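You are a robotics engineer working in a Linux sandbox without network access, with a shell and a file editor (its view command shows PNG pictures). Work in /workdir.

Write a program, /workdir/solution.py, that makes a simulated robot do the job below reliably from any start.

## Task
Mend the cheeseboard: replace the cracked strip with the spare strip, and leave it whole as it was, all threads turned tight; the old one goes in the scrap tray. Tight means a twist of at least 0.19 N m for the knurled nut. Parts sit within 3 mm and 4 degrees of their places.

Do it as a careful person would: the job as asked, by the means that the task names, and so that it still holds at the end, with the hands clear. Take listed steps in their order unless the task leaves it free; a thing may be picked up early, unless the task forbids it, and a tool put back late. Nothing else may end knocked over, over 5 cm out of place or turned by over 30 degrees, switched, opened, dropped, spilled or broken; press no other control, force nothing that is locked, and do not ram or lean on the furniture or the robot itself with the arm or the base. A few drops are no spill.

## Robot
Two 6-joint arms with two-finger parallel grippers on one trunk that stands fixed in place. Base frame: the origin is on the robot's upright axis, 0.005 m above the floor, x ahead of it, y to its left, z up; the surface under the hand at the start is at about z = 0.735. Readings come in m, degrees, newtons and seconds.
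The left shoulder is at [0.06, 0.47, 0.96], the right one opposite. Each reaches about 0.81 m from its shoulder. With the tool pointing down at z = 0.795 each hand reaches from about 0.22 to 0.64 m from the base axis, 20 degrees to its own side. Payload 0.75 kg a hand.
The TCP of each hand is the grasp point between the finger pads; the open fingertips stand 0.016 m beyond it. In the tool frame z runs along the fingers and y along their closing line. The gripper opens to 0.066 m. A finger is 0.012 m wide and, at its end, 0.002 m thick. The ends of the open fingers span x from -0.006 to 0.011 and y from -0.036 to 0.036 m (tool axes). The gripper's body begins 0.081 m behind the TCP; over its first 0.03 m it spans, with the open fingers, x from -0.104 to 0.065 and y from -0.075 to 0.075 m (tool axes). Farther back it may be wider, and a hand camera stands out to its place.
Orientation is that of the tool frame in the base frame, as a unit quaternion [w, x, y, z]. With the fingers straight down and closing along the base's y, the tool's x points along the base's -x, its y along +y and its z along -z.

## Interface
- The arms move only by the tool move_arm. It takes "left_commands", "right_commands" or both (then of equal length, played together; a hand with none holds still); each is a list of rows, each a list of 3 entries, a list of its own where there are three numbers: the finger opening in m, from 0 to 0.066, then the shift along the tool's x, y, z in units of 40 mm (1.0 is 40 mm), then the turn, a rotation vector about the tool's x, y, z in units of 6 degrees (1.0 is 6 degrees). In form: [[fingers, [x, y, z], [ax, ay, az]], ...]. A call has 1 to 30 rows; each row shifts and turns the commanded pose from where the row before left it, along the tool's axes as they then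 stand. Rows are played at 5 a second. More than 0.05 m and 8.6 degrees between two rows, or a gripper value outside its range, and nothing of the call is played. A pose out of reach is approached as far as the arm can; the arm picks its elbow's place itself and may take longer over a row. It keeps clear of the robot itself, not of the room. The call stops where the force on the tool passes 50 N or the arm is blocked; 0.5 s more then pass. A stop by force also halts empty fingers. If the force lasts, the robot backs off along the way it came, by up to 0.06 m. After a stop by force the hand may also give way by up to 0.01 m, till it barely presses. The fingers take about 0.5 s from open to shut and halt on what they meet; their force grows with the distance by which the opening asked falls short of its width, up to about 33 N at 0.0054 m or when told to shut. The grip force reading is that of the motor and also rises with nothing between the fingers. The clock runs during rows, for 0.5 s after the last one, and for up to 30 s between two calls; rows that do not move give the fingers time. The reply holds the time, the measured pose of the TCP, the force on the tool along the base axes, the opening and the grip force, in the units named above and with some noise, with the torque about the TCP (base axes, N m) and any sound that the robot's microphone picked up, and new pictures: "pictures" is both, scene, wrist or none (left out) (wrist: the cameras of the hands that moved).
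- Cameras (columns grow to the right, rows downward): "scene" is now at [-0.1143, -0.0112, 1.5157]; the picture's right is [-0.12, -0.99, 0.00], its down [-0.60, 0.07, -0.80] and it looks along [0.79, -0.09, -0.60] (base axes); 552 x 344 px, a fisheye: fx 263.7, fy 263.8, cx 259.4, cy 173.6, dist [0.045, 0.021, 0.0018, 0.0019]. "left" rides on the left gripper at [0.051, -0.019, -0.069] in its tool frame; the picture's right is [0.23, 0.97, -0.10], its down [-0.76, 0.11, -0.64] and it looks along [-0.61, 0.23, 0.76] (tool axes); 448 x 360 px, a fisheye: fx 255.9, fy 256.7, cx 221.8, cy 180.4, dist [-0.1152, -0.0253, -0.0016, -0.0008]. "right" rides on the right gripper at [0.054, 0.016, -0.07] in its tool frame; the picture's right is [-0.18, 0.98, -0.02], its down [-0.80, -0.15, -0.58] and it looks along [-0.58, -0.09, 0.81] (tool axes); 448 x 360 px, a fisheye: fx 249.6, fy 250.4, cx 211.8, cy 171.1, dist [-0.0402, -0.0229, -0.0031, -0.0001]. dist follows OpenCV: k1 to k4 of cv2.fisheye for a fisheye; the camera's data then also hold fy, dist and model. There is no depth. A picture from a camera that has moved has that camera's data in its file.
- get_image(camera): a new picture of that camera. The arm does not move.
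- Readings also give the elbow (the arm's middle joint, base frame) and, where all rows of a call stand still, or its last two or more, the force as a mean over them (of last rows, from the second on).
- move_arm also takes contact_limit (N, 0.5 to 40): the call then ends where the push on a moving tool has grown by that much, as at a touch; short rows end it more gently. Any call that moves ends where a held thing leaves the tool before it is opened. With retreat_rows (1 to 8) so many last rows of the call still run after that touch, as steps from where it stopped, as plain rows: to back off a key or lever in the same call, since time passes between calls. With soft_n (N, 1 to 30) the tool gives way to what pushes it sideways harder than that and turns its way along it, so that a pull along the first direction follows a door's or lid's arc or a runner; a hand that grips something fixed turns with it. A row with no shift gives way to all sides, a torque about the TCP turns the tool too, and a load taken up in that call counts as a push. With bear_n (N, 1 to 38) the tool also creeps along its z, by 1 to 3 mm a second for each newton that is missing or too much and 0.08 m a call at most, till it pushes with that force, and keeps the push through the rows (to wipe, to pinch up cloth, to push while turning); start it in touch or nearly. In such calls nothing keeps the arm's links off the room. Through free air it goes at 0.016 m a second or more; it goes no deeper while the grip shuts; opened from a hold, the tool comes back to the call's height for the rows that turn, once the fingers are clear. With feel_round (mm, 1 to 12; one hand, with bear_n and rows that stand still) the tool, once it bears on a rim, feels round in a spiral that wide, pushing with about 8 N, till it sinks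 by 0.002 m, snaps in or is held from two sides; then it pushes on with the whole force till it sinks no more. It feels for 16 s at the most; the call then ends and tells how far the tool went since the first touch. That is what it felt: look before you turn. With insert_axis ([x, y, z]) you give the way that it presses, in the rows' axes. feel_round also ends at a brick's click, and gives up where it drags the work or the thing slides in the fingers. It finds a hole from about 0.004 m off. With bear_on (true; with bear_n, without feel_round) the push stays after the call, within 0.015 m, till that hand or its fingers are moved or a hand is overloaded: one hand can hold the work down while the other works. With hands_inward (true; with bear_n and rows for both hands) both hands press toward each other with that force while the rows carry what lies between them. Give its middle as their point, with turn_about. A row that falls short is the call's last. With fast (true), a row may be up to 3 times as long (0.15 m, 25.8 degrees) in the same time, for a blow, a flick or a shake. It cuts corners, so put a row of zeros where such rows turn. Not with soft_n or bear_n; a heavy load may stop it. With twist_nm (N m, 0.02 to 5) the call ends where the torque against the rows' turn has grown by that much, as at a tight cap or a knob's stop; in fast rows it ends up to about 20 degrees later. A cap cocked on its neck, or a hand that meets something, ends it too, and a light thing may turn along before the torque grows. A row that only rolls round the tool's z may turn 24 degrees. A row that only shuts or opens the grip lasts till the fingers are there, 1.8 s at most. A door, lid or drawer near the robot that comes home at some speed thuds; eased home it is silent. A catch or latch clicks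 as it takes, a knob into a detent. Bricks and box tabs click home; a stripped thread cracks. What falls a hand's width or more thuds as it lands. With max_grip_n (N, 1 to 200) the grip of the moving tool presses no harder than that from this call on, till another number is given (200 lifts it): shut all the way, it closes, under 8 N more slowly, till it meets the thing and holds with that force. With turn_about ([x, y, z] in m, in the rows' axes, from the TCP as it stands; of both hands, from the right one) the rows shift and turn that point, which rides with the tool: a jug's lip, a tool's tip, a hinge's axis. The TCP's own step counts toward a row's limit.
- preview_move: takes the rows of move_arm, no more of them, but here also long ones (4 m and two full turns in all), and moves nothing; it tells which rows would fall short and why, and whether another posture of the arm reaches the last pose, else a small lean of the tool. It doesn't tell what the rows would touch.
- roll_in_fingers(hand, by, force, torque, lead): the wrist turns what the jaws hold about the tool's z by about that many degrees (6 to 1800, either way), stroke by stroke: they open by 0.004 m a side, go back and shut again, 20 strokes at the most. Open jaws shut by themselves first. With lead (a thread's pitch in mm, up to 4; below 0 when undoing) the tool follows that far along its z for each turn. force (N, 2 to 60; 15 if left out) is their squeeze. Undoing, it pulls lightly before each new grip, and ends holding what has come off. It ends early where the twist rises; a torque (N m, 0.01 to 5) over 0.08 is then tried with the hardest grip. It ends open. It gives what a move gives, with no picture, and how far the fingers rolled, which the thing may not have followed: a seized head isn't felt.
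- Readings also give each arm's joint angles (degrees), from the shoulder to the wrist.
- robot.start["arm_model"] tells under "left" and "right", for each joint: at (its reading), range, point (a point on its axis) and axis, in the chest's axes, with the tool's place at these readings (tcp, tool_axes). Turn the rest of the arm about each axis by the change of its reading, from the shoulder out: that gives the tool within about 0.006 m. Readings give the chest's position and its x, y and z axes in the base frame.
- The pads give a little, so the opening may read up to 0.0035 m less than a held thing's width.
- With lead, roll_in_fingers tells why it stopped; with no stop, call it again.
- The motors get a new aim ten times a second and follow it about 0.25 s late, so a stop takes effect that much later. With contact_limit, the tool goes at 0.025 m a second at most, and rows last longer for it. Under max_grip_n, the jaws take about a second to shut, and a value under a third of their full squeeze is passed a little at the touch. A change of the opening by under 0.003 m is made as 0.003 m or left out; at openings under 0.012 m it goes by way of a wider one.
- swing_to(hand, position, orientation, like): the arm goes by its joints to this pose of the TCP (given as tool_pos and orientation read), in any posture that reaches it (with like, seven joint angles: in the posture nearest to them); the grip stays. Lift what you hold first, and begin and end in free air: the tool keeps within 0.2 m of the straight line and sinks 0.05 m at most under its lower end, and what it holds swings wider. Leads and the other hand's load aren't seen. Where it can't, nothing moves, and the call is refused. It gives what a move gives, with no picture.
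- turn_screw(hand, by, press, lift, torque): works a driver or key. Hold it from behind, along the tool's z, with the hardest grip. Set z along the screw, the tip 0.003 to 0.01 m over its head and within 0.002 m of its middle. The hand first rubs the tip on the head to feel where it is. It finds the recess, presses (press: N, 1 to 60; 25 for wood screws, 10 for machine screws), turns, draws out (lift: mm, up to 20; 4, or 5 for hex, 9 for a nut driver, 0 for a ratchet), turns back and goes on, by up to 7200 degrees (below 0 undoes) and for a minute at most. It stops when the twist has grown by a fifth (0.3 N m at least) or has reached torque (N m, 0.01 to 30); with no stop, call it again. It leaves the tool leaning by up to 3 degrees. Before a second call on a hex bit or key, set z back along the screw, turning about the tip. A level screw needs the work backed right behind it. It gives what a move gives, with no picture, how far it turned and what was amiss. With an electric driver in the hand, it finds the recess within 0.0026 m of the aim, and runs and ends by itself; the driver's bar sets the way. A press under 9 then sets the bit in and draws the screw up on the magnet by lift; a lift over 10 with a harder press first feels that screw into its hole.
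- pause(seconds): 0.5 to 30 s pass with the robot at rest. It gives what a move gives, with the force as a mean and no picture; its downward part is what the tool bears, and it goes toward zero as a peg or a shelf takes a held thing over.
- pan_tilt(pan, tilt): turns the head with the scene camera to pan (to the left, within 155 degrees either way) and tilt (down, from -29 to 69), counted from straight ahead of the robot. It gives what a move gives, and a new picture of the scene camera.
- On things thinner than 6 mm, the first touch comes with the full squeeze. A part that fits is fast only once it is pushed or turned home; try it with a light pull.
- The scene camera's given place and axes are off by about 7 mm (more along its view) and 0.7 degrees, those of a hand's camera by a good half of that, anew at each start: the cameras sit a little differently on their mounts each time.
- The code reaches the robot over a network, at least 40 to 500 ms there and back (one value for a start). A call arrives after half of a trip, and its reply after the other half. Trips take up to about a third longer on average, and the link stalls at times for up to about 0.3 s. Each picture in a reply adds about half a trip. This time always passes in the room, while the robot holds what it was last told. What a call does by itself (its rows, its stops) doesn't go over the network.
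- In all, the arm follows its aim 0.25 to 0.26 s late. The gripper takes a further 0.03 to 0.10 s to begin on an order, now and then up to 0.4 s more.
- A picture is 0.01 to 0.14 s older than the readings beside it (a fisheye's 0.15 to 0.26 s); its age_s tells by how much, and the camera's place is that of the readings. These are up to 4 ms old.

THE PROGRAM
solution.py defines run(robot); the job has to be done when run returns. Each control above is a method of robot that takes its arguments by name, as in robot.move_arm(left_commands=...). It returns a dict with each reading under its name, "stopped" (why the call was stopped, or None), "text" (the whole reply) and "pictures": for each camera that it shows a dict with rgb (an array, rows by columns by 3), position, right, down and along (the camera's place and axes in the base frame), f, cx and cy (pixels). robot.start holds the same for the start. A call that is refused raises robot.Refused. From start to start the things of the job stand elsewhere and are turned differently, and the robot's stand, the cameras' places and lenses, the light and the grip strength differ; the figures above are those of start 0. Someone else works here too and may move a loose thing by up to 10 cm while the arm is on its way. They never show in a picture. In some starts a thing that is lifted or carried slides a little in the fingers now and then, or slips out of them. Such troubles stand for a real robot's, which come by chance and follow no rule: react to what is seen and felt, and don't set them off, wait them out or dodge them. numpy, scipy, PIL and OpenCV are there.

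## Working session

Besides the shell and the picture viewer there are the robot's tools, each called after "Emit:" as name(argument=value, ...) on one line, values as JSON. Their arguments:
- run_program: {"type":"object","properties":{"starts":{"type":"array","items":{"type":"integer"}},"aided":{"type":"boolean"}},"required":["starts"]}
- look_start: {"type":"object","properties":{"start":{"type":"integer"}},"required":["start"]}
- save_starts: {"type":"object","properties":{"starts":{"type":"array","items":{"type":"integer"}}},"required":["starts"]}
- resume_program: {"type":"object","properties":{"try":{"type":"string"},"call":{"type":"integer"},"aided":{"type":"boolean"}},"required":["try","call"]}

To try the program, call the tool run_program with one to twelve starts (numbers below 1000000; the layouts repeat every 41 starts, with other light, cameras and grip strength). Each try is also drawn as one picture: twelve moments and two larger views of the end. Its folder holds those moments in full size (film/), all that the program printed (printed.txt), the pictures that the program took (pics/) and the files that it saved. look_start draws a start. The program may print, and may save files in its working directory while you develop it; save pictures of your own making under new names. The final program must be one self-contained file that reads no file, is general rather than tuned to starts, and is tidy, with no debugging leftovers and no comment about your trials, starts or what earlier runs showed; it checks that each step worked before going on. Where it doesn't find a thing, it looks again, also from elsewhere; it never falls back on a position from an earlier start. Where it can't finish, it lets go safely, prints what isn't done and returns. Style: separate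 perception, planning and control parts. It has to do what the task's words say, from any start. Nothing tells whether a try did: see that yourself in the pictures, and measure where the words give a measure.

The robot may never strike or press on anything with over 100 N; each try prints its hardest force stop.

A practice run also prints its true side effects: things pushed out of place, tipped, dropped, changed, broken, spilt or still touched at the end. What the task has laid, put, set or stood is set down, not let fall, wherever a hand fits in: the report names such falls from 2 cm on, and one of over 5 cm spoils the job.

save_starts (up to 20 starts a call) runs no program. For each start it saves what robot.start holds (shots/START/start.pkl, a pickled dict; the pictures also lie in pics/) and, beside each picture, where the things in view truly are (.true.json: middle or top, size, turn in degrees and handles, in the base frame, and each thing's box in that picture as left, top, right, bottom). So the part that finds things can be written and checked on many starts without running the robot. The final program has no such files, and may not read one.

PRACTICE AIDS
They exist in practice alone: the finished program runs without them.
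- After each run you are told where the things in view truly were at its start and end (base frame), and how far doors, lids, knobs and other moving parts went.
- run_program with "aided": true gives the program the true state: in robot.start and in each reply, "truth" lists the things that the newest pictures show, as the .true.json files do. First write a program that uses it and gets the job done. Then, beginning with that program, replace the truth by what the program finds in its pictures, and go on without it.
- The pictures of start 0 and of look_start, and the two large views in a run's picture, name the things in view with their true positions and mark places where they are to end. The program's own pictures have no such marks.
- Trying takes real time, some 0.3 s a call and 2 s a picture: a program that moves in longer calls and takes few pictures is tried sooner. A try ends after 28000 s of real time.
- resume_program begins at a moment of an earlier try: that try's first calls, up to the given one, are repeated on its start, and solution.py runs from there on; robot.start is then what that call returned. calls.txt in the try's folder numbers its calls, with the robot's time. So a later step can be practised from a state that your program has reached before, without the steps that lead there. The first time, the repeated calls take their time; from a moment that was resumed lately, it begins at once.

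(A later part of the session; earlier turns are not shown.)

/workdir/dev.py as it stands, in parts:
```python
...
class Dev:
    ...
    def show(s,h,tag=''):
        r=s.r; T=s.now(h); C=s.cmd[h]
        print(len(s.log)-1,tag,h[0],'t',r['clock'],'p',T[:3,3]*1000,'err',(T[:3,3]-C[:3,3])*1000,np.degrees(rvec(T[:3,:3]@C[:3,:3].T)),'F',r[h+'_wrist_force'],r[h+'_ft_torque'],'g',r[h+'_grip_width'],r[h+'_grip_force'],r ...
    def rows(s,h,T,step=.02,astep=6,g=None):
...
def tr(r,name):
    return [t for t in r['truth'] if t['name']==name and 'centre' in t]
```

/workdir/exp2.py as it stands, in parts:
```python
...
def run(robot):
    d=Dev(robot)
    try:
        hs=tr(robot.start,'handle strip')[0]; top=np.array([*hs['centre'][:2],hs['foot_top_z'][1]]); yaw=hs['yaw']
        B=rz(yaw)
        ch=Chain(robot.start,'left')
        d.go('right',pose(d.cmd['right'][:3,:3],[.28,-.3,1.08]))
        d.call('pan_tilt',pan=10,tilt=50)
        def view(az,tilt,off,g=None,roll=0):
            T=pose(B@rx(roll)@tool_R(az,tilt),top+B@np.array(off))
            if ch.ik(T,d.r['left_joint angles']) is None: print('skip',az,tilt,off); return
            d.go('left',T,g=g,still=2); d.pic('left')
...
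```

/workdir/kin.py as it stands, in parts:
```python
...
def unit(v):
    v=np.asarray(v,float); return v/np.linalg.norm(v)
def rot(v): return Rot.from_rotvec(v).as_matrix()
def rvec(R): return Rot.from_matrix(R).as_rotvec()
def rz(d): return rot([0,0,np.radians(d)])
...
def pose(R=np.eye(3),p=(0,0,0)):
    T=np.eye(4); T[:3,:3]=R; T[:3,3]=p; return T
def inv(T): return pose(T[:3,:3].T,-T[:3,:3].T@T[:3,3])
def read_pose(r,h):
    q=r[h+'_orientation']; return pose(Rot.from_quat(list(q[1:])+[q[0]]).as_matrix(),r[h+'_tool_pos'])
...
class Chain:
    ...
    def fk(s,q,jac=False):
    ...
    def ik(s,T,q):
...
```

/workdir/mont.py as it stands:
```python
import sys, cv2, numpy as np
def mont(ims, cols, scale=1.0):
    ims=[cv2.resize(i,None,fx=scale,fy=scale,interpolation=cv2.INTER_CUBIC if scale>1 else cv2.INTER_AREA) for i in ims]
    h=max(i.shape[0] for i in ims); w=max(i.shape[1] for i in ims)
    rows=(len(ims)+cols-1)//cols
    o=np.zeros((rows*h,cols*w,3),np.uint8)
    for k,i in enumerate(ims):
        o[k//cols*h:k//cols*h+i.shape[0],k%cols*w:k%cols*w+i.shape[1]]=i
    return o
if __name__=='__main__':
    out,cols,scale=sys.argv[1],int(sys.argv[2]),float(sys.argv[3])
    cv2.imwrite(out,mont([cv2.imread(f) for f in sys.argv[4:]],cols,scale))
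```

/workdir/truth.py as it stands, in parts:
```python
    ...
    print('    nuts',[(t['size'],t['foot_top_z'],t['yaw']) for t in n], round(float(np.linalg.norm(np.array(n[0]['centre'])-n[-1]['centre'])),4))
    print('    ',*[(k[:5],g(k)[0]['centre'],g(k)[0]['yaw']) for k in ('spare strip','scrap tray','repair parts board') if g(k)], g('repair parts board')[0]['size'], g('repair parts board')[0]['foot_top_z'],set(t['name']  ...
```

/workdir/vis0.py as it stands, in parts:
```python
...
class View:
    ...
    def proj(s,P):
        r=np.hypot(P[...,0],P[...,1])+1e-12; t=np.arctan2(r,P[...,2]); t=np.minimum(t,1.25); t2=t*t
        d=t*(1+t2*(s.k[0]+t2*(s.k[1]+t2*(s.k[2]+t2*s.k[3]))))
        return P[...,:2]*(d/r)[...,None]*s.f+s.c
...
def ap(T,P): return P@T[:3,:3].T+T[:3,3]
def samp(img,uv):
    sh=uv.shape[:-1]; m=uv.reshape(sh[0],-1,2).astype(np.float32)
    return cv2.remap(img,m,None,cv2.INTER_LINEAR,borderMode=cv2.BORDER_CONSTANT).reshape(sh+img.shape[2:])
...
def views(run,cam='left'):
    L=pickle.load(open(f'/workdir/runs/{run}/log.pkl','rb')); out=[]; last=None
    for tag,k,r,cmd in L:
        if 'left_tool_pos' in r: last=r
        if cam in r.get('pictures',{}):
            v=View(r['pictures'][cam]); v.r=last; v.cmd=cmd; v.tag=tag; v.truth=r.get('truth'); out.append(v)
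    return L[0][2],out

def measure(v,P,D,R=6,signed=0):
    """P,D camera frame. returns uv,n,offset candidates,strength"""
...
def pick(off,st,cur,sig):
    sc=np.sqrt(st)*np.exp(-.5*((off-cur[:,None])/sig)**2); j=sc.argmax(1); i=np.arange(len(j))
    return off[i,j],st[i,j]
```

View /workdir/v/a.png

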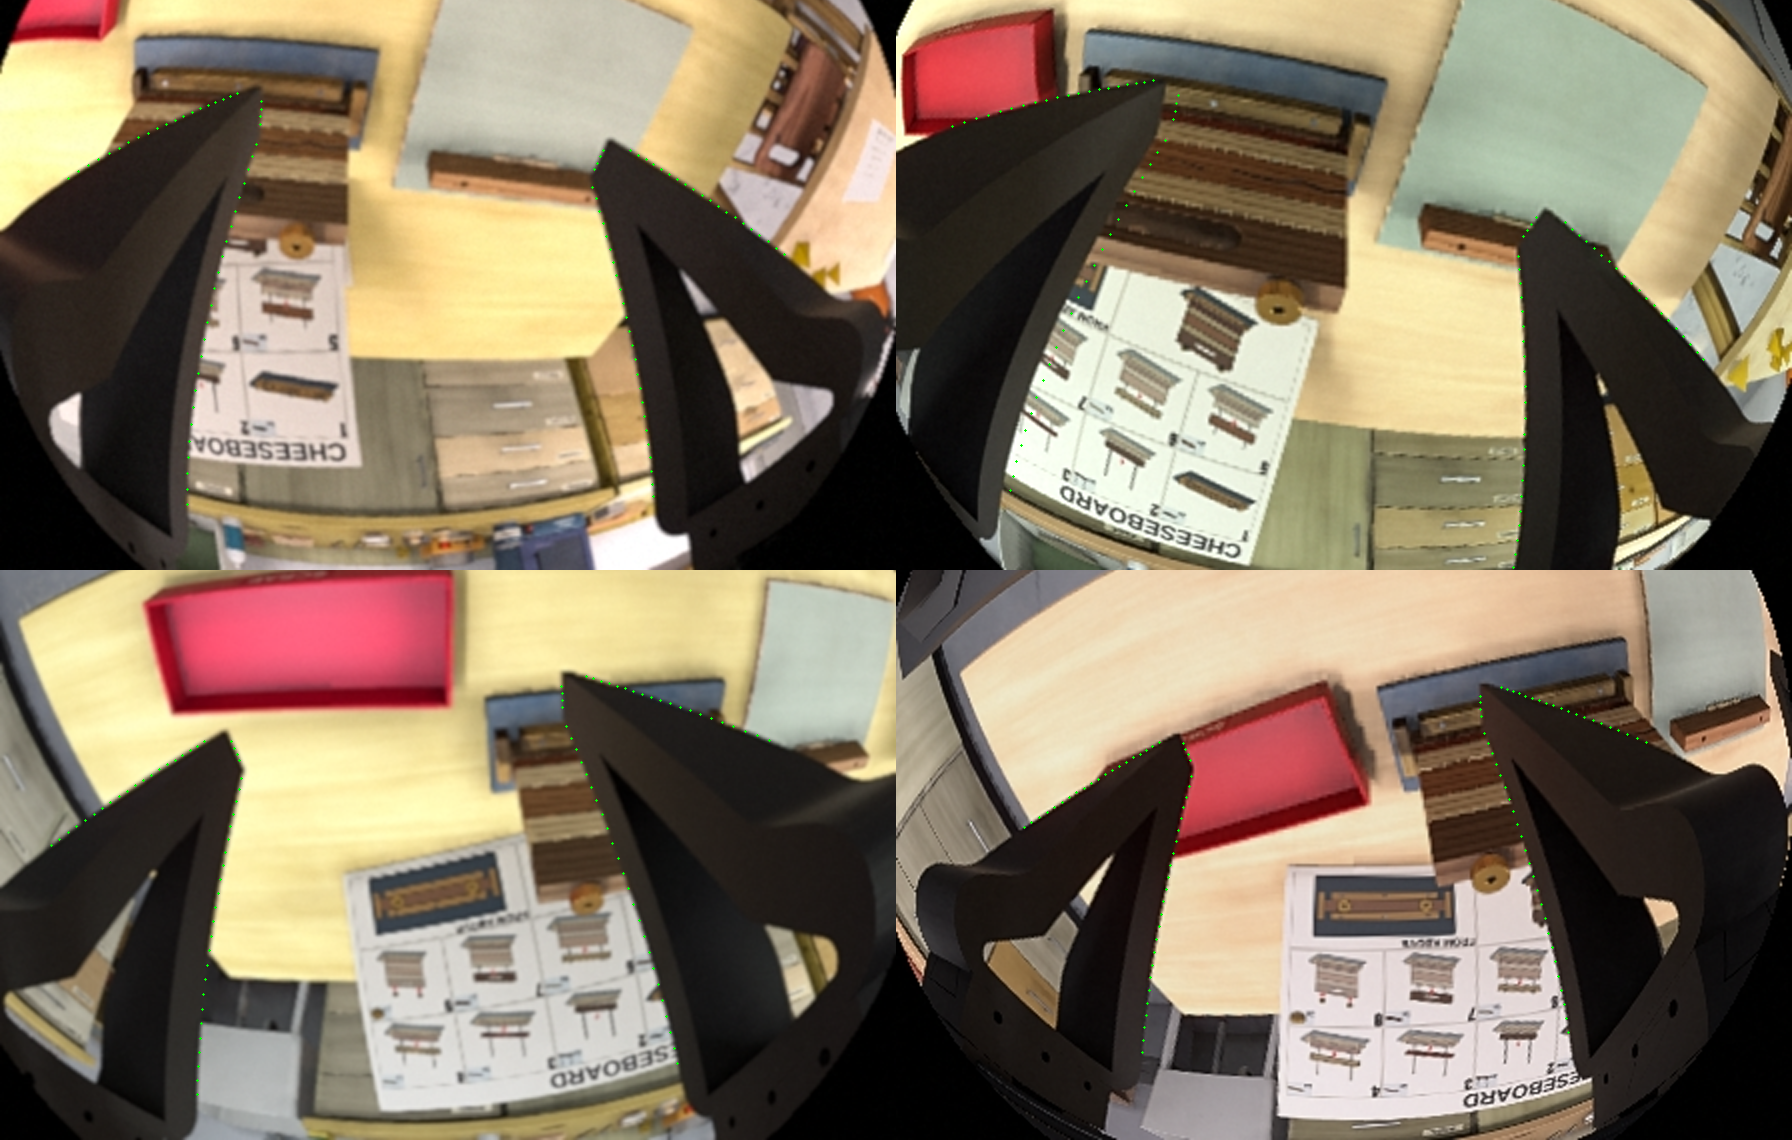

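```bash
cd /workdir; cat >> vis0.py <<'E'

FG=np.array([[.0008,-.0001,.016],[.0102,-.0001,.016],[.0102,.0025,.016],[.0186,.0199,-.025],[.022,.027,-.042],[.024,.06,-.05],[.024,.06,-.085],[-.028,.008,-.085],[-.028,.008,-.064],[.024,.008,-.064]])
def fmask(v,Tct,w):
    m=np.ones(v.rgb.shape[:2],np.uint8)
    for sg in(-1,1):
      for idx in([0,1,2,3,4,8,9],[4,5,6,7,8,9]):
        P=((FG+[0,w/2,0])*[1,sg,1])[idx]; t=np.linspace(0,1,8)[:,None,None,None]; Q=(P[None,:,None]*t+P[None,None]*(1-t)).reshape(-1,3)
        cv2.fillConvexPoly(m,cv2.convexHull(v.proj(ap(Tct,Q)).round().astype(np.int32)),0)
    m[cv2.blur(v.rgb.max(2),(5,5))<12]=0
    m[[0,-1]]=0;m[:,[0,-1]]=0
    v.ok=cv2.erode(m,np.ones((9,9),np.uint8))
def box_edges(lo,hi,ref=None,step=.005):
    lo=np.array(lo,float);hi=np.array(hi,float);P=[];D=[]
    for a in range(3):
        b,c=(a+1)%3,(a+2)%3; n=max(2,int((ref if ref is not None else hi-lo)[a]/step))
        for u in(lo[b],hi[b]):
            for w in(lo[c],hi[c]):
                p=np.zeros((n,3));p[:,a]=lo[a]+(hi[a]-lo[a])*(np.arange(n)+.7)/(n+.4);p[:,b]=u;p[:,c]=w;P.append(p);D.append(np.tile(np.eye(3)[a],(n,1)))
    return np.vstack(P),np.vstack(D)
def circ(c,r,n):
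    a=np.arange(n)*2*np.pi/n; return np.array(c)+r*np.c_[np.cos(a),np.sin(a),0*a],np.c_[-np.sin(a),np.cos(a),0*a]
def hid_box(C,P,lo,hi,e=2e-4):
    d=C-P; d[np.abs(d)<1e-9]=1e-9; t0=(np.array(lo)+e-P)/d;t1=(np.array(hi)-e-P)/d
    a=np.minimum(t0,t1).max(1);b=np.maximum(t0,t1).min(1); return (b>np.maximum(a,0))&(a<1)
def hid_cyl(C,P,c,r,z0,z1,e=2e-4):
    d=C-P;p=P[:,:2]-c[:2];A=(d[:,:2]**2).sum(1);B=(p*d[:,:2]).sum(1);q=B*B-A*((p*p).sum(1)-(r-e)**2);s=np.sqrt(np.maximum(q,0))
    t0=(z0+e-P[:,2])/d[:,2];t1=(z1-e-P[:,2])/d[:,2]
    a=np.maximum((-B-s)/A,np.minimum(t0,t1));b=np.minimum((-B+s)/A,np.maximum(t0,t1)); return (q>0)&(b>np.maximum(a,0))&(a<1)
def draw(v,uv,k=2,col=None):
    im=cv2.resize(v.rgb[...,::-1],None,fx=k,fy=k,interpolation=cv2.INTER_CUBIC)
    for i,u in enumerate(uv): cv2.circle(im,tuple(int(round(a*16)) for a in (u+.5)*k-.5),18,(0,255,0) if col is None or col[i] else (0,0,255),-1,cv2.LINE_AA,4)
    return im
E
cat > geomfit.py <<'E'
from vis0 import *
from mont import mont
G0=dict(px=130,py=58,pz=13,pz0=1,rx=100,ry0=13,ry1=29,rz=33,ex0=112,ex1=124,ey=29,ez=33,nr=12.7,nz=209,nh=3.5,nz0=197,T=11)
N=list(G0); g0=np.array([G0[k] for k in N])/1000
def boxes(g):
    G=dict(zip(N,g)); B=[]
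    B.append(([-G['px'],-G['py'],G['pz0']],[G['px'],G['py'],G['pz']]))
    B.append(([-G['rx'],G['ry0'],.014],[G['rx'],G['ry1'],G['rz']]));B.append(([-G['rx'],-G['ry1'],.014],[G['rx'],-G['ry0'],G['rz']]))
    B.append(([G['ex0'],-G['ey'],.014],[G['ex1'],G['ey'],G['ez']]));B.append(([-G['ex1'],-G['ey'],.014],[-G['ex0'],G['ey'],G['ez']]))
    z=[14,44,58,84,124,150,194]
    for a,b in zip(z,z[1:]): B.append(([-.11,-G['T'],a/1000],[.11,G['T'],b/1000]))
    return B,G
def model(g):
    B,G=boxes(g); E=[box_edges(*b,ref=np.subtract(r[1],r[0])) for b,r in zip(B,boxes(g0)[0])]
    for x in(-.075,.075): E+=[circ([x,0,G['nz']],G['nr'],32),circ([x,0,G['nz']],G['nh'],12),circ([x,0,G['nz0']],G['nr'],24)]
    return np.vstack([e[0] for e in E]),np.vstack([e[1] for e in E]),np.concatenate([[i]*len(e[0]) for i,e in enumerate(E)])
def visible(v,T,s,g):
    P,D,I=model(g); B,G=boxes(g); C=inv(T)[:3,3]/s; h=np.zeros(len(P),bool)
    for b in B: h|=hid_box(C,P,*b,e=1e-6)
    for x in(-.075,.075): h|=hid_cyl(C,P,np.array([x,0]),G['nr'],G['nz0'],G['nz'],e=1e-6)
    uv=v.proj(ap(T,P*s)); ok=~h&(samp(v.ok.astype(np.float32),uv[:,None])[:,0]>.99)
    t=v.proj(ap(T,P*s+1e-4*D))-uv; t/=np.linalg.norm(t,axis=1,keepdims=True)
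    i=np.where(ok)[0]; d=uv[i][None]-uv[i][:,None]; al=np.abs((d*t[i][:,None]).sum(2)); ac=np.abs(d[...,0]*t[i,1][:,None]-d[...,1]*t[i,0][:,None])
    dP=P[i][None]-P[i][:,None]; other=np.linalg.norm(np.cross(dP,D[i][:,None]),axis=2)>.0025
    crowd=(other&(al<6)&(ac<2.5)&(np.abs(t[i]@t[i].T)>.9)).any(1)
    return i[~crowd]
def Tc(v,x): return inv(v.Tt@pose(rot(x[3:]),x[:3])@inv(v.Tct))@v.B
rng=np.random.default_rng(0)
def fmodel(w):
    P=[];D=[]
    for sg in(-1,1):
        for a,b,n,lo,hi in((FG[0],[-.023,.0064,-.05],24,.03,.95),(FG[0],FG[1],4,.25,.75),(FG[2],FG[3],20,.08,.95)):
            a=(a+np.array([0,w/2,0]))*[1,sg,1];b=(b+np.array([0,w/2,0]))*[1,sg,1]
            P.append(a+np.linspace(lo,hi,n)[:,None]*(b-a));D.append(np.tile(unit(b-a),(n,1)))
    return np.vstack(P),np.vstack(D)
def handeye(V,h):
    import copy
    v=copy.copy(V[0]); v.img=np.percentile([u.img for u in V if u.r[h+'_grip_width']>.065],70,axis=0).astype(np.float32)
    Ts=[inv(u.T)@read_pose(u.r,h) for u in V]; T0=pose(Rot.from_matrix([T[:3,:3] for T in Ts]).mean().as_matrix(),np.mean([T[:3,3] for T in Ts],0))
    P,D=fmodel(.066); x=np.zeros(6); sp=np.r_[[.003]*3,[.005]*3]; F=lambda x:pose(rot(x[3:]),x[:3])@T0
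    for sig in(20,20,12,8,4,2,1,1,1):
        T=F(x); uv,n,off,st,_=measure(v,ap(T,P),D@T[:3,:3].T,int(2*sig+2)); o,s_=pick(off,st**3,np.zeros(len(P)),sig); w=(s_>8)/(1+(o/(sig*.5))**2)**2*((uv>4)&(uv<[444,356])).all(1)/(.5*sig)**2
        J=np.array([((v.proj(ap(F(x+1e-6*e),P))-uv)*n).sum(1)/1e-6 for e in np.eye(6)]).T
        x+=np.linalg.solve(J.T*w@J+np.diag(sp**-2),J.T*w@o-x/sp**2)
    print('handeye',x*1000,np.median(abs(o))); return T0,F(x)
def coarse(v,g):
    gx=cv2.Sobel(v.img,cv2.CV_32F,1,0)/8;gy=cv2.Sobel(v.img,cv2.CV_32F,0,1)/8
    a=(gx*gx-gy*gy).sum(2);b=2*(gx*gy).sum(2);m=np.hypot(a,b); F=np.dstack([a,b])/(m+100)[...,None]*v.ok[...,None]
    best=None
    for rep in range(3):
      mu=np.zeros(6);C=np.diag(np.r_[[.006]*3,[.04]*3]**2)
      for bl in(5,4,3,3,2,2,1.5,1.5,1,1):
        Fb=cv2.GaussianBlur(F,(0,0),bl); P,D,I=model(g); i=visible(v,Tc(v,mu),v.s,g); i=i[(I[i]==0)|(I[i]>=10)]; i=i[::max(1,len(i)//120)]
        X=rng.multivariate_normal(mu,C,1000); A=inv(v.Tt)@v.B; Q=ap(A,np.vstack([P[i]*v.s,P[i]*v.s+1e-3*D[i]]))
        uv=v.proj(ap(v.Tct,(Q-X[:,None,:3])@Rot.from_rotvec(X[:,3:]).as_matrix())); t=uv[:,len(i):]-uv[:,:len(i)]; t/=np.linalg.norm(t,axis=2,keepdims=True)
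        f=samp(Fb,uv[:,:len(i)]); sc=-(f[...,0]*(t[...,0]**2-t[...,1]**2)+f[...,1]*2*t[...,0]*t[...,1]).mean(1)
        e=X[np.argsort(-sc)[:40]]; mu=e.mean(0); C=np.cov(e.T)*1.3
      if best is None or sc.max()>best[0]: best=(sc.max(),mu)
    v.x=best[1]
def load(run,h='left'):
    S,V=views(run,h); T0,Tct=handeye(V,h); tr={t['name']:t for t in S['truth'] if 'centre' in t}; r=tr['handle strip']
    s=(r['size'][0]+tr['board cradle']['size'][0]+tr['rod strip']['size'][2])/(.22+.26+.1905)
    for v in V:
        v.Tct=Tct; v.Tt=v.T@T0; v.s=s; v.B=pose(rz(r['yaw']),[*r['centre'][:2],r['foot_top_z'][1]-.194*s]); fmask(v,Tct,v.r[h+'_grip_width']); v.run=run; v.S=S
    return V
if __name__=='__main__':
    V=sum([load(r) for r in('005_start1','006_start1','006_start4','006_start9')],[])
    V=[v for v in V if v.Tt[1,3]<.26 and v.Tt[2,3]>.93]
    g=g0.copy(); n_=len(g); sp=np.r_[[.02]*3,[.1]*3]
    for v in V: coarse(v,g)
    for rnd in range(10):
        H=np.zeros((n_,n_));b=np.zeros(n_);P,D,I=model(g); dP=[(model(g+1e-6*e)[0]) for e in np.eye(n_)]
        for v in V:
            T=Tc(v,v.x); i=visible(v,T,v.s,g); uv,n,off,st,_=measure(v,ap(T,P[i]*v.s),D[i]@T[:3,:3].T,6)
            sig=3 if rnd<3 else 2 if rnd<6 else 1.2
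            o,s_=pick(off,st,np.zeros(len(i)),sig); w=s_**2/(s_**2+100)/(1+(o/(sig*.6))**2)**2/.5**2
            f=lambda x,P:((v.proj(ap(Tc(v,x),P[i]*v.s))-uv)*n).sum(1)
            Jx=np.array([f(v.x+1e-6*e,P)/1e-6 for e in np.eye(6)]).T; Jg=np.array([f(v.x,p)/1e-6 for p in dP]).T
            A=np.linalg.inv(Jx.T*w@Jx+np.diag(sp**-2)); bx=Jx.T*w@o-v.x/sp**2; C=Jx.T*w@Jg
            H+=Jg.T*w@Jg-C.T@A@C; b+=Jg.T*w@o-C.T@A@bx; v.tmp=(A,bx,C); v.res=np.median(np.abs(o)); v.uv=uv; v.o=o
        dg=np.linalg.solve(H+np.eye(n_)*1e5,b); g+=dg
        for v in V: A,bx,C=v.tmp; v.x+=A@(bx-C@dg)
    print({k:round(float(a)*1000,2) for k,a in zip(N,g)})
    for k,v in enumerate(V): print(k,v.run[2:],np.array(v.r['left_joint angles'])[[0,1,3,4,5,6]].round(),v.Tt[:3,:3]@v.x[:3]*1000,np.degrees(v.Tt[:3,:3]@v.x[3:]),round(v.res,2))
    pickle.dump((g,V),open('/tmp/geo.pkl','wb'))
    cv2.imwrite('v/a.png',mont([draw(v,v.uv,2,abs(v.o)<.7) for v in (V[1],V[24],V[25],V[-2])],2))
E
time python3 geomfit.py
```

```text
handeye [2.2  0.07 1.31 2.84 2.53 2.26] 0.04607430845499039
handeye [2.2  0.01 1.42 2.77 2.14 2.87] 0.049447573721408844
handeye [-0.04 -2.34  5.07  0.19  0.02 -0.79] 0.04433409497141838
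handeye [-0.2  -0.89  1.    1.69  2.25  0.77] 0.06768959388136864
{'px': 131.08, 'py': 58.6, 'pz': 10.33, 'pz0': 2.26, 'rx': 100.27, 'ry0': 12.28, 'ry1': 27.39, 'rz': 30.96, 'ex0': 111.14, 'ex1': 124.24, 'ey': 26.52, 'ez': 32.2, 'nr': 12.37, 'nz': 209.21, 'nh': 3.24, 'nz0': 198.7, 'T': 10.88}
0 5_start1 [50.  7. 81.  0. 92. 50.] [-1.19 -6.56  2.11] [-1.27 -1.86  2.89] 0.17
1 5_start1 [ 38.  12.  94.  33.  50. 118.] [-1.32 -0.33  0.9 ] [-0.72 -0.41  3.43] 0.12
2 5_start1 [ 37.  14.  94.  33.  51. 118.] [-0.95 -0.48  0.98] [-0.61 -0.49  3.44] 0.1
3 5_start1 [ 37.  13.  95.  33.  51. 118.] [-1.04 -0.25  0.68] [-0.61 -0.45  3.47] 0.12
4 5_start1 [ 38.  13.  94.  33.  51. 118.] [-1.18 -0.33  1.28] [-0.64 -0.44  3.41] 0.11
5 5_start1 [ 29.   8. 107.  39.  50. 104.] [-0.74  0.64  0.22] [ 0.09 -0.6   3.49] 0.11
6 5_start1 [ 28.   8. 107.  39.  50. 104.] [-1.43  1.16 -0.07] [ 0.04 -0.5   3.56] 0.14
7 5_start1 [ 28.   8. 107.  39.  50. 103.] [-1.24  0.86 -0.54] [ 0.07 -0.5   3.55] 0.09
8 6_start1 [50.  7. 81.  0. 92. 50.] [-1.16 -6.59  1.99] [-1.27 -1.87  2.85] 0.17
9 6_start1 [ 38.  11.  92.  31.  53. 120.] [-1.12 -0.78  1.09] [-0.75 -0.41  3.41] 0.12
10 6_start1 [ 38.  14.  97.  34.  48. 116.] [-1.   -0.11  0.73] [-0.63 -0.44  3.42] 0.13
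11 6_start1 [ 35.  16.  89.  34.  53. 116.] [-0.82  0.33  0.46] [-0.63 -0.31  3.49] 0.13
12 6_start1 [ 37.  16.  96.  34.  48. 116.] [-0.93  0.03  0.71] [-0.55 -0.52  3.43] 0.12
13 6_start1 [ 41.  11.  99.  32.  48. 121.] [-1.18 -0.84  1.24] [-0.7  -0.45  3.43] 0.14
14 6_start1 [ 38.  14.  97.  34.  48. 116.] [-1.2 -0.3  0.6] [-0.59 -0.38  3.51] 0.11
15 6_start1 [ 41.  18.  87.  30.  50. 124.] [-0.99 -0.85  1.3 ] [-0.93 -0.38  3.36] 0.12
16 6_start1 [ 38.  16.  97.  34.  48. 116.] [-1.02 -0.25  0.87] [-0.56 -0.51  3.43] 0.12
17 6_start1 [ 42.  35.  59.  29.  77. 105.] [ 0.41 -1.88  0.47] [-0.53 -0.61  3.69] 0.11
18 6_start1 [ 45.  28.  74.  22.  57. 134.] [-1.27 -2.07  2.34] [-1.3  -0.62  3.28] 0.1
19 6_start1 [ 38.   2. 110.  12.  40. 158.] [-3.58 -2.67  2.83] [-1.59 -1.03  2.7 ] 0.13
20 6_start1 [29. 10. 99. 32. 63. 99.] [-0.97 -0.47 -0.74] [ 0.06 -0.78  3.54] 0.2
21 6_start1 [29. 24. 78. 28. 91. 64.] [-0.29 -2.21 -2.29] [ 0.78 -1.31  3.5 ] 0.14
22 6_start1 [ 41.  19.  83.   0.  80. 118.] [-1.59 -2.81  0.61] [-1.14 -1.96  2.81] 0.19
23 6_start1 [ 41.  19.  83.   0.  80. 168.] [-3.37 -3.41  0.37] [-1.13 -1.97  2.86] 0.18
24 6_start1 [41. 19. 83.  0. 80.  8.] [-0.16 -6.16  0.91] [-0.96 -2.12  2.92] 0.16
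25 6_start1 [ 58.  26.  64. -20.  92. -85.] [-4.12 -8.04  0.7 ] [-2.4  -1.99  1.89] 0.12
26 6_start1 [ 74.   8. 122. -80.  41. -69.] [-13.92  -6.58  -2.01] [-2.61  2.11 -0.29] 0.2
27 6_start1 [  52.   -4.  133. -134.    5.  -44.] [-16.02  -1.2   -5.84] [-0.65  3.42  0.34] 0.14
28 6_start1 [  52.   -4.  133. -135.    5.  -44.] [-15.96  -1.09  -5.8 ] [-0.42  3.29  0.12] 0.2
29 6_start1 [  51.   -4.  133. -143.    3.  -36.] [-15.64   0.54  -6.91] [-0.28  3.43  0.45] 0.14
30 6_start1 [  51.   -4.  133. -144.    3.  -34.] [-15.43   0.73  -6.98] [-0.11  3.31  0.32] 0.15
31 6_start4 [60. 15. 67.  0. 99. 60.] [-0.77 -1.57  4.53] [ 0.11 -1.4  -0.53] 0.27
32 6_start4 [ 43.  26.  66.  29.  64. 126.] [-1.74 -0.67 -0.26] [ 0.51 -1.2  -0.52] 0.13
33 6_start4 [ 43.  27.  72.  31.  58. 122.] [-1.68 -0.59 -0.4 ] [ 0.45 -1.17 -0.62] 0.13
34 6_start4 [ 41.  32.  61.  30.  65. 123.] [-1.56 -0.3  -0.79] [ 0.53 -1.16 -0.47] 0.18
35 6_start4 [ 43.  30.  72.  31.  58. 122.] [-1.7  -0.56 -0.72] [ 0.49 -1.23 -0.64] 0.14
36 6_start4 [ 45.  24.  76.  30.  57. 124.] [-1.7  -0.49 -0.02] [ 0.41 -1.16 -0.6 ] 0.14
37 6_start4 [ 43.  27.  73.  31.  58. 122.] [-2.06 -0.84 -0.32] [ 0.48 -1.18 -0.64] 0.13
38 6_start4 [ 46.  33.  59.  28.  63. 129.] [-1.8  -0.68 -0.22] [ 0.4  -1.23 -0.48] 0.15
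39 6_start4 [ 43.  30.  72.  31.  58. 122.] [-1.95 -0.35 -0.72] [ 0.47 -1.19 -0.67] 0.15
40 6_start4 [ 50.  46.  34.  20.  76. 139.] [-1.96 -0.47  0.58] [ 0.12 -1.16 -0.27] 0.14
41 6_start4 [ 55.  42.  47.   3.  64. 174.] [-2.97 -0.97  2.01] [-0.07 -1.18 -0.47] 0.09
42 6_start4 [ 43.  15.  89.  11.  49. 158.] [-2.04 -1.07  1.36] [ 0.51 -1.15 -0.83] 0.11
43 6_start4 [ 36.  23.  75.  30.  72. 105.] [-0.71  0.08 -0.72] [ 0.7  -1.15 -0.6 ] 0.14
44 6_start4 [ 36.  44.  40.  29. 107.  73.] [ 0.11 -0.73 -1.38] [ 0.59 -1.17 -0.32] 0.13
45 6_start4 [ 46.  36.  52.   0.  94. 116.] [0.35 0.34 1.56] [ 0.32 -1.09 -0.47] 0.12
46 6_start4 [ 46.  36.  52.   0.  94. 166.] [-1.89  0.12  0.85] [ 0.25 -1.26 -0.46] 0.16
47 6_start4 [46. 36. 51.  0. 94.  7.] [ 0.62 -3.49  1.64] [ 0.45 -1.33 -0.47] 0.18
48 6_start4 [ 73.  15. 107. -72.  36. -83.] [-7.   -6.02  3.79] [-0.05 -0.56 -1.38] 0.19
49 6_start4 [  56.    7.  116.  -45.    4. -133.] [-6.7  -0.62  3.9 ] [-0.27 -1.38 -1.59] 0.22
50 6_start9 [39.  1. 84.  0. 96. 39.] [1.94 2.04 1.95] [ 1.2   0.75 -0.44] 0.22
51 6_start9 [ 40.   9.  91.  31.  58. 120.] [ 0.1   2.68 -2.78] [ 0.97  0.16 -0.84] 0.15
52 6_start9 [ 40.  11.  96.  33.  52. 116.] [-0.19  2.81 -2.56] [ 0.92  0.18 -0.87] 0.18
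53 6_start9 [ 38.  14.  88.  32.  58. 117.] [ 0.05  2.73 -2.68] [ 0.9   0.29 -0.88] 0.22
54 6_start9 [ 40.  13.  95.  33.  52. 117.] [-0.1   2.85 -2.41] [ 0.9   0.19 -0.89] 0.17
55 6_start9 [ 44.   8.  98.  31.  52. 121.] [-0.14  2.62 -2.73] [ 0.95  0.22 -0.83] 0.17
56 6_start9 [ 41.  11.  96.  33.  52. 116.] [-0.32  2.73 -2.39] [ 0.9   0.2  -0.89] 0.16
57 6_start9 [ 44.  15.  86.  30.  54. 124.] [ 0.11  2.74 -2.93] [ 0.97  0.1  -0.84] 0.2
58 6_start9 [ 41.  13.  96.  33.  52. 116.] [-0.05  2.61 -2.71] [ 0.89  0.22 -0.89] 0.17
59 6_start9 [ 45.  33.  58.  29.  80. 105.] [ 1.49  3.61 -2.25] [ 0.85  0.15 -0.78] 0.2
60 6_start9 [ 49.  25.  74.  21.  61. 133.] [ 1.01  3.68 -2.5 ] [ 0.98  0.09 -0.71] 0.19
61 6_start9 [ 41.  -0. 108.  13.  45. 155.] [-0.61  2.91 -2.47] [ 1.19  0.27 -0.65] 0.2
62 6_start9 [32.  8. 97. 30. 68. 99.] [ 0.12  2.86 -1.63] [ 0.94  0.36 -0.84] 0.19
63 6_start9 [32. 22. 75. 27. 96. 64.] [ 1.44  2.99 -0.3 ] [ 0.66  0.45 -0.78] 0.22
64 6_start9 [ 44.  17.  81.   0.  84. 117.] [1.2  4.23 0.37] [ 0.98  0.52 -0.53] 0.21
65 6_start9 [ 45.  17.  81.  -0.  84. 167.] [-0.68  4.31 -0.04] [ 1.01  0.3  -0.39] 0.24
66 6_start9 [45. 16. 81.  0. 84.  7.] [ 1.88  1.02 -0.03] [ 1.54  0.47 -0.19] 0.25
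67 6_start9 [ 62.  23.  64. -20.  95. -88.] [-0.66  1.2   0.14] [ 1.43  0.05 -0.12] 0.19
68 6_start9 [ 78.   3. 124. -76.  40. -74.] [2.69 2.65 0.06] [ 1.05 -0.96  0.05] 0.31
69 6_start9 [  55.   -8.  133.  -64.    2. -115.] [ 2.45  4.26 -2.37] [ 1.17 -0.83  0.13] 0.31
real	4m28.674s
user	6m54.569s
sys	0m25.101s
```

View /workdir/v/a.png

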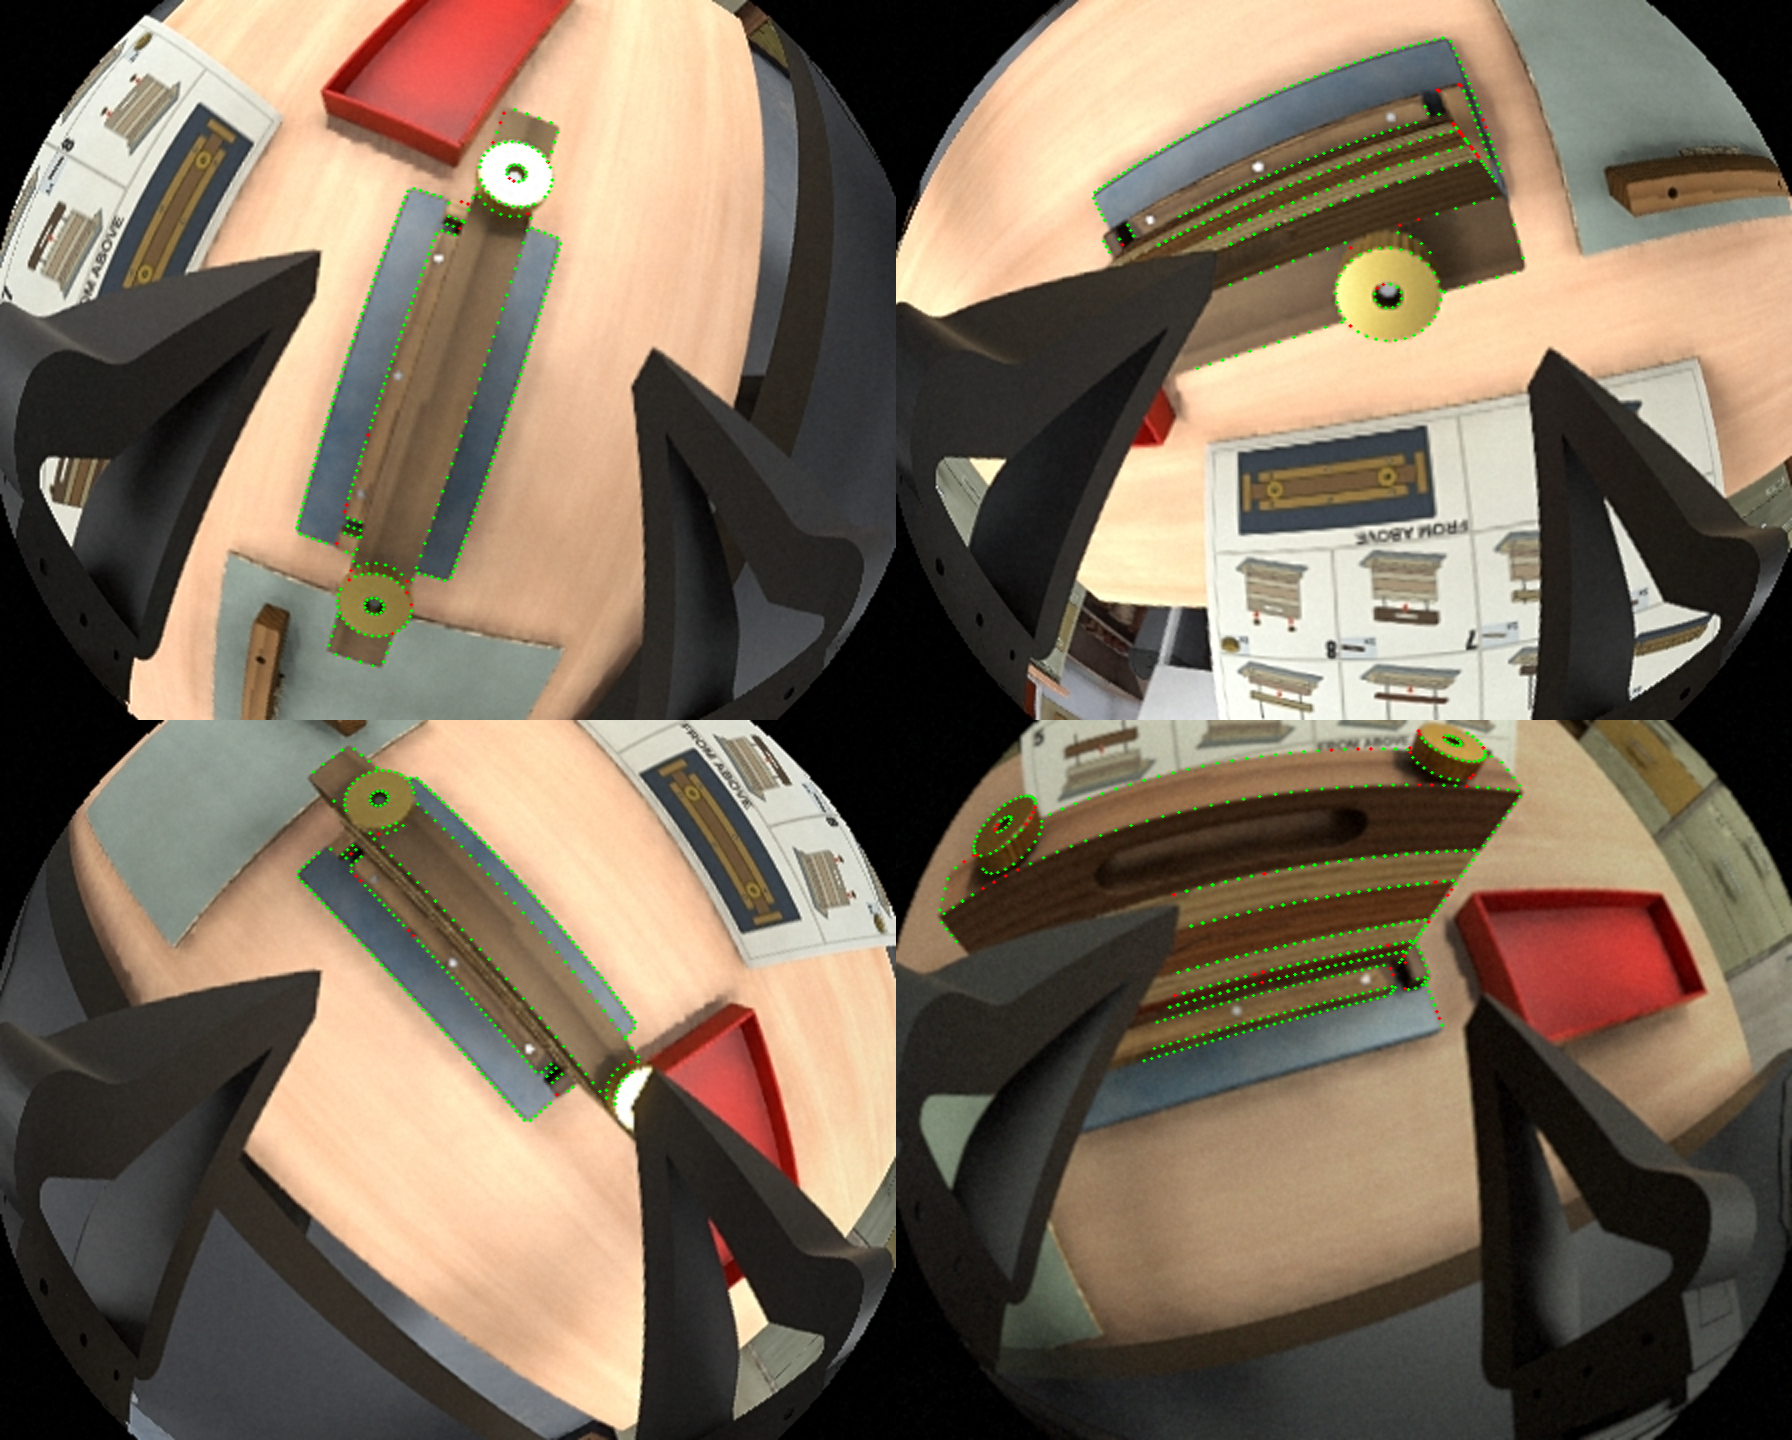

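```bash
cd /workdir; export OMP_NUM_THREADS=1 OPENBLAS_NUM_THREADS=1; cat > /tmp/e.py <<'E'
import sys; sys.path.insert(0,'/workdir')
from geomfit import *
from scipy.optimize import least_squares
g,V=pickle.load(open('/tmp/geo.pkl','rb'))
K=[0,1,3,4,5,6]
for name in('start1','start4','start9'):
  W=[v for v in V if v.run.endswith(name)]; ch=Chain(W[0].S,'left')
  for v in W:
    v.q=np.array(v.r['left_joint angles']); v.F,v.J=ch.fk(v.q,True); v.J=v.J[:,K]
    v.L=np.linalg.cholesky(np.linalg.inv(v.tmp[0]+np.diag(np.r_[[1e-4]*3,[5e-4]*3]**2))).T
    el=np.array(v.r['left_elbow']); sh=np.array([.06,.47,.96]); wr=v.F[:3,3]-.2*v.F[:3,2]
    cg=v.F[:3,3]-.12*v.F[:3,2]; gv=np.array([0,0,-9.8]); A=v.J[3:].T
    tau=np.zeros(6)
    for j,(o,ms) in {1:(sh,[(.9,cg),(1,(el+wr)/2),(1.2,(el+sh)/2)]),2:(el,[(.9,cg),(1,(el+wr)/2)]),3:(wr,[(.9,cg)]),4:(wr,[(.9,cg)])}.items():
        tau[j]=sum(m*A[j]@np.cross(c-o,gv) for m,c in ms)
    v.tau=tau
    qc=ch.ik(v.cmd['left'],v.q) if v.cmd else None
    v.lag=np.zeros(6) if qc is None or abs(qc-v.q).max()>4 else np.tanh(((qc-v.q)[K]-[0,-.4,0,0,0,0])/.15)
  for use in('o','oc','och','ochb'):
    def res(p,raw=False):
        R=[]
        for v in W:
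            dq=p[:6]+p[6:12]*v.tau+p[23:29]*v.lag; q=v.q.copy(); q[K]+=dq
            T=ch.fk(q)@inv(v.F)@v.Tt@pose(rot(np.radians(p[20:23])),p[17:20]/1000)
            M=v.Tt@pose(rot(v.x[3:]),v.x[:3]); C=inv(v.B)@M@inv(v.Tct); C[:3,3]*=1+p[16]/100
            M=v.B@pose(rz(p[15]),p[12:15]/1000)@C@v.Tct
            E=inv(M)@T; e=np.r_[E[:3,3],rvec(E[:3,:3])]; R.append(e if raw else v.L@e)
        if raw: return np.array(R)
        sd=np.r_[[3]*6,[.5 if 'c' in use else 1e-4]*6,1,1,1,.4,.3,[1 if 'h' in use else 1e-3]*3,[.3 if 'h' in use else 1e-3]*3,[.2 if 'b' in use else 1e-4]*6]
        return np.r_[np.ravel(R),p/sd]
    p=np.zeros(29)
    for it in range(3):
        r=res(p); J=np.array([(res(p+1e-5*e)-r)/1e-5 for e in np.eye(29)]).T; p-=np.linalg.lstsq(J,r,rcond=None)[0]
    E=res(p,True)
    print(name,use,'chi',round((res(p)**2).mean(),2),'rms',np.sqrt((E**2).mean(0))*[1e3,1e3,1e3,57,57,57],'off',p[:6],'c',p[7:11],'B',p[12:17],'h',p[17:23] if 'h' in use else '',p[23:] if 'b' in use else '')
E
time python3 /tmp/e.py
```

```text
start1 o chi 13.57 rms [0.68 0.55 0.92 0.08 0.11 0.09] off [ 0.65  0.11  0.11 -0.52 -2.52  2.73] c [-0. -0.  0.  0.] B [ 5.07  4.38 -4.07 -0.8   0.92] h  
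start1 oc chi 10.83 rms [0.65 0.47 0.81 0.09 0.12 0.08] off [ 0.64  0.03  0.3  -0.45 -2.43  2.78] c [-0.01 -0.03  0.71  0.38] B [ 4.3   3.83 -3.16 -0.81  0.84] h  
start1 och chi 2.71 rms [0.36 0.26 0.47 0.07 0.06 0.07] off [ 0.69 -0.25 -0.12 -0.43 -2.42  2.66] c [-0.    0.14  0.31 -0.21] B [ 2.66  2.71 -1.29 -0.88  0.05] h [-2.    0.09  0.19 -0.04 -0.04 -0.03] 
start1 ochb chi 2.51 rms [0.34 0.25 0.47 0.06 0.06 0.07] off [ 0.7  -0.15 -0.25 -0.43 -2.44  2.66] c [-0.01  0.16  0.3  -0.37] B [ 2.79  2.8  -1.32 -0.88  0.03] h [-2.    0.11  0.1  -0.05 -0.04 -0.02] [-0.02 -0.   -0.02  0.01 -0.04  0.  ]
start4 o chi 12.72 rms [0.9  0.75 1.2  0.12 0.15 0.13] off [ 0.58  0.28 -0.27 -1.18 -0.65  0.07] c [-0.  0.  0.  0.] B [ 2.4   1.77 -4.28  0.17  0.64] h  
start4 oc chi 10.71 rms [0.92 0.6  1.1  0.12 0.17 0.1 ] off [ 0.59  0.24 -1.44 -1.1  -0.63  0.05] c [-0.01  0.3   0.52  0.2 ] B [ 1.92  1.41 -3.21  0.14  0.41] h  
start4 och chi 2.67 rms [0.45 0.37 0.97 0.05 0.14 0.08] off [ 0.64  0.09 -1.05 -1.13 -0.43 -0.17] c [0.02 0.14 0.2  0.14] B [ 1.39  1.26 -0.87 -0.2  -0.41] h [-2.18 -0.16  0.56 -0.14  0.02 -0.03] 
start4 ochb chi 2.36 rms [0.46 0.33 0.96 0.05 0.14 0.06] off [ 0.66  0.13 -1.23 -1.2  -0.4  -0.1 ] c [0.01 0.18 0.27 0.1 ] B [ 1.44  1.28 -0.85 -0.17 -0.44] h [-2.18 -0.23  0.67 -0.1   0.02  0.02] [-0.04 -0.01 -0.01 -0.11 -0.01  0.01]
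start9 o chi 11.14 rms [0.97 0.47 0.9  0.13 0.14 0.1 ] off [-0.21  0.38  0.07 -0.42  0.62 -0.6 ] c [-0. -0.  0.  0.] B [ 0.   -0.1  -4.19  0.11  0.55] h  
start9 oc chi 8.71 rms [0.89 0.37 0.86 0.12 0.18 0.08] off [-0.19  0.75  0.22 -0.41  0.69 -0.58] c [-0.04 -0.07  0.4   0.49] B [ 0.08  0.01 -4.22  0.05  0.52] h  
start9 och chi 1.74 rms [0.26 0.32 0.51 0.1  0.1  0.08] off [-0.09  0.44  0.33 -0.49  0.88 -0.58] c [-0.02 -0.09 -0.02  0.02] B [-1.11 -0.77 -1.7  -0.09 -0.07] h [-1.76 -0.27 -0.33  0.    0.04  0.01] 
start9 ochb chi 1.63 rms [0.25 0.3  0.49 0.09 0.1  0.08] off [-0.09  0.38  0.36 -0.51  0.9  -0.57] c [-0.01 -0.09 -0.01 -0.  ] B [-1.26 -0.88 -1.73 -0.09 -0.05] h [-1.79 -0.29 -0.36  0.01  0.04  0.01] [-0.   -0.    0.01  0.02  0.03 -0.  ]
real	0m6.070s
user	0m5.814s
sys	0m0.200s
```

```bash
cd /workdir; export OMP_NUM_THREADS=1 OPENBLAS_NUM_THREADS=1; sed -i "s/\[1 if 'h' in use/[8 if 'h' in use/; s/for use in('o','oc','och','ochb')/for use in('oh','och')/" /tmp/e.py; python3 /tmp/e.py
cat > /tmp/f2.py <<'E'
import sys; sys.path.insert(0,'/workdir')
from geomfit import *
ims=[]
for run in('005_start1','006_start1','006_start4','006_start9'):
  V=load(run)
  for v in V:
    w=v.r['left_grip_width']
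    if w>.06: continue
    ws=[]
    for half in(slice(0,48),slice(48,96)):
      x=w
      for sig in(6,3,2,1):
        P,D=fmodel(x); P=P[half][28:];D=D[half][28:]; uv,n,off,st,_=measure(v,ap(v.Tct,P),D@v.Tct[:3,:3].T,10); o,s_=pick(off,st**2,np.zeros(len(P)),sig)
        J=((v.proj(ap(v.Tct,fmodel(x+1e-5)[0][half][28:]))-uv)*n).sum(1)/1e-5; x+=np.median(o/J)
      ws.append(x)
    print(run,w,np.array(ws)*1000)
    ims.append(draw(v,v.proj(ap(v.Tct,fmodel(w)[0])),2)[200:,200:700])
cv2.imwrite('v/a.png',mont(ims[:6],3))
E
python3 /tmp/f2.py
```

```text
start1 oh chi 3.04 rms [0.35 0.27 0.48 0.08 0.07 0.08] off [ 0.68 -0.12  0.21 -0.45 -2.35  2.59] c [ 0.  0.  0. -0.] B [ 3.26  3.2  -1.04 -0.95  0.11] h [-1.93  0.05 -0.13 -0.03 -0.08 -0.04] 
start1 och chi 2.69 rms [0.36 0.26 0.47 0.07 0.06 0.07] off [ 0.69 -0.25 -0.13 -0.43 -2.42  2.66] c [-0.    0.14  0.31 -0.21] B [ 2.66  2.71 -1.3  -0.88  0.05] h [-2.01  0.09  0.2  -0.04 -0.04 -0.03] 
start4 oh chi 3.07 rms [0.49 0.42 1.03 0.04 0.15 0.08] off [ 0.66  0.39 -0.63 -1.17 -0.36 -0.12] c [0. 0. 0. 0.] B [ 1.76  1.56 -1.12 -0.21 -0.3 ] h [-2.19 -0.18  0.16 -0.13 -0.01 -0.01] 
start4 och chi 2.63 rms [0.45 0.37 0.97 0.05 0.14 0.08] off [ 0.64  0.09 -1.04 -1.13 -0.43 -0.17] c [0.02 0.14 0.2  0.15] B [ 1.39  1.26 -0.9  -0.2  -0.41] h [-2.19 -0.17  0.6  -0.14  0.02 -0.03] 
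start9 oh chi 1.88 rms [0.3  0.3  0.45 0.1  0.11 0.08] off [-0.1   0.2   0.07 -0.47  0.86 -0.6 ] c [-0. -0.  0. -0.] B [-1.54 -1.12 -1.12 -0.06 -0.18] h [-1.79 -0.25 -0.33  0.01  0.03 -0.01] 
start9 och chi 1.72 rms [0.26 0.32 0.51 0.1  0.1  0.08] off [-0.09  0.44  0.33 -0.49  0.88 -0.58] c [-0.02 -0.09 -0.02  0.02] B [-1.11 -0.77 -1.69 -0.09 -0.07] h [-1.77 -0.27 -0.33  0.    0.04  0.01] 
handeye [2.2  0.07 1.31 2.84 2.53 2.26] 0.04607430845499039
005_start1 0.0216 [21.29 21.22]
005_start1 0.0 [-2.6  -2.65]
handeye [2.2  0.01 1.42 2.77 2.14 2.87] 0.049447573721408844
006_start1 0.03 [29.7  29.71]
006_start1 0.0 [-2.77 -2.84]
006_start1 0.0199 [19.87 19.63]
handeye [-0.04 -2.34  5.07  0.19  0.02 -0.79] 0.04433409497141838
006_start4 0.03 [29.58 29.76]
handeye [-0.2  -0.89  1.    1.69  2.25  0.77] 0.06768959388136864
006_start9 0.03 [29.73 29.55]
```

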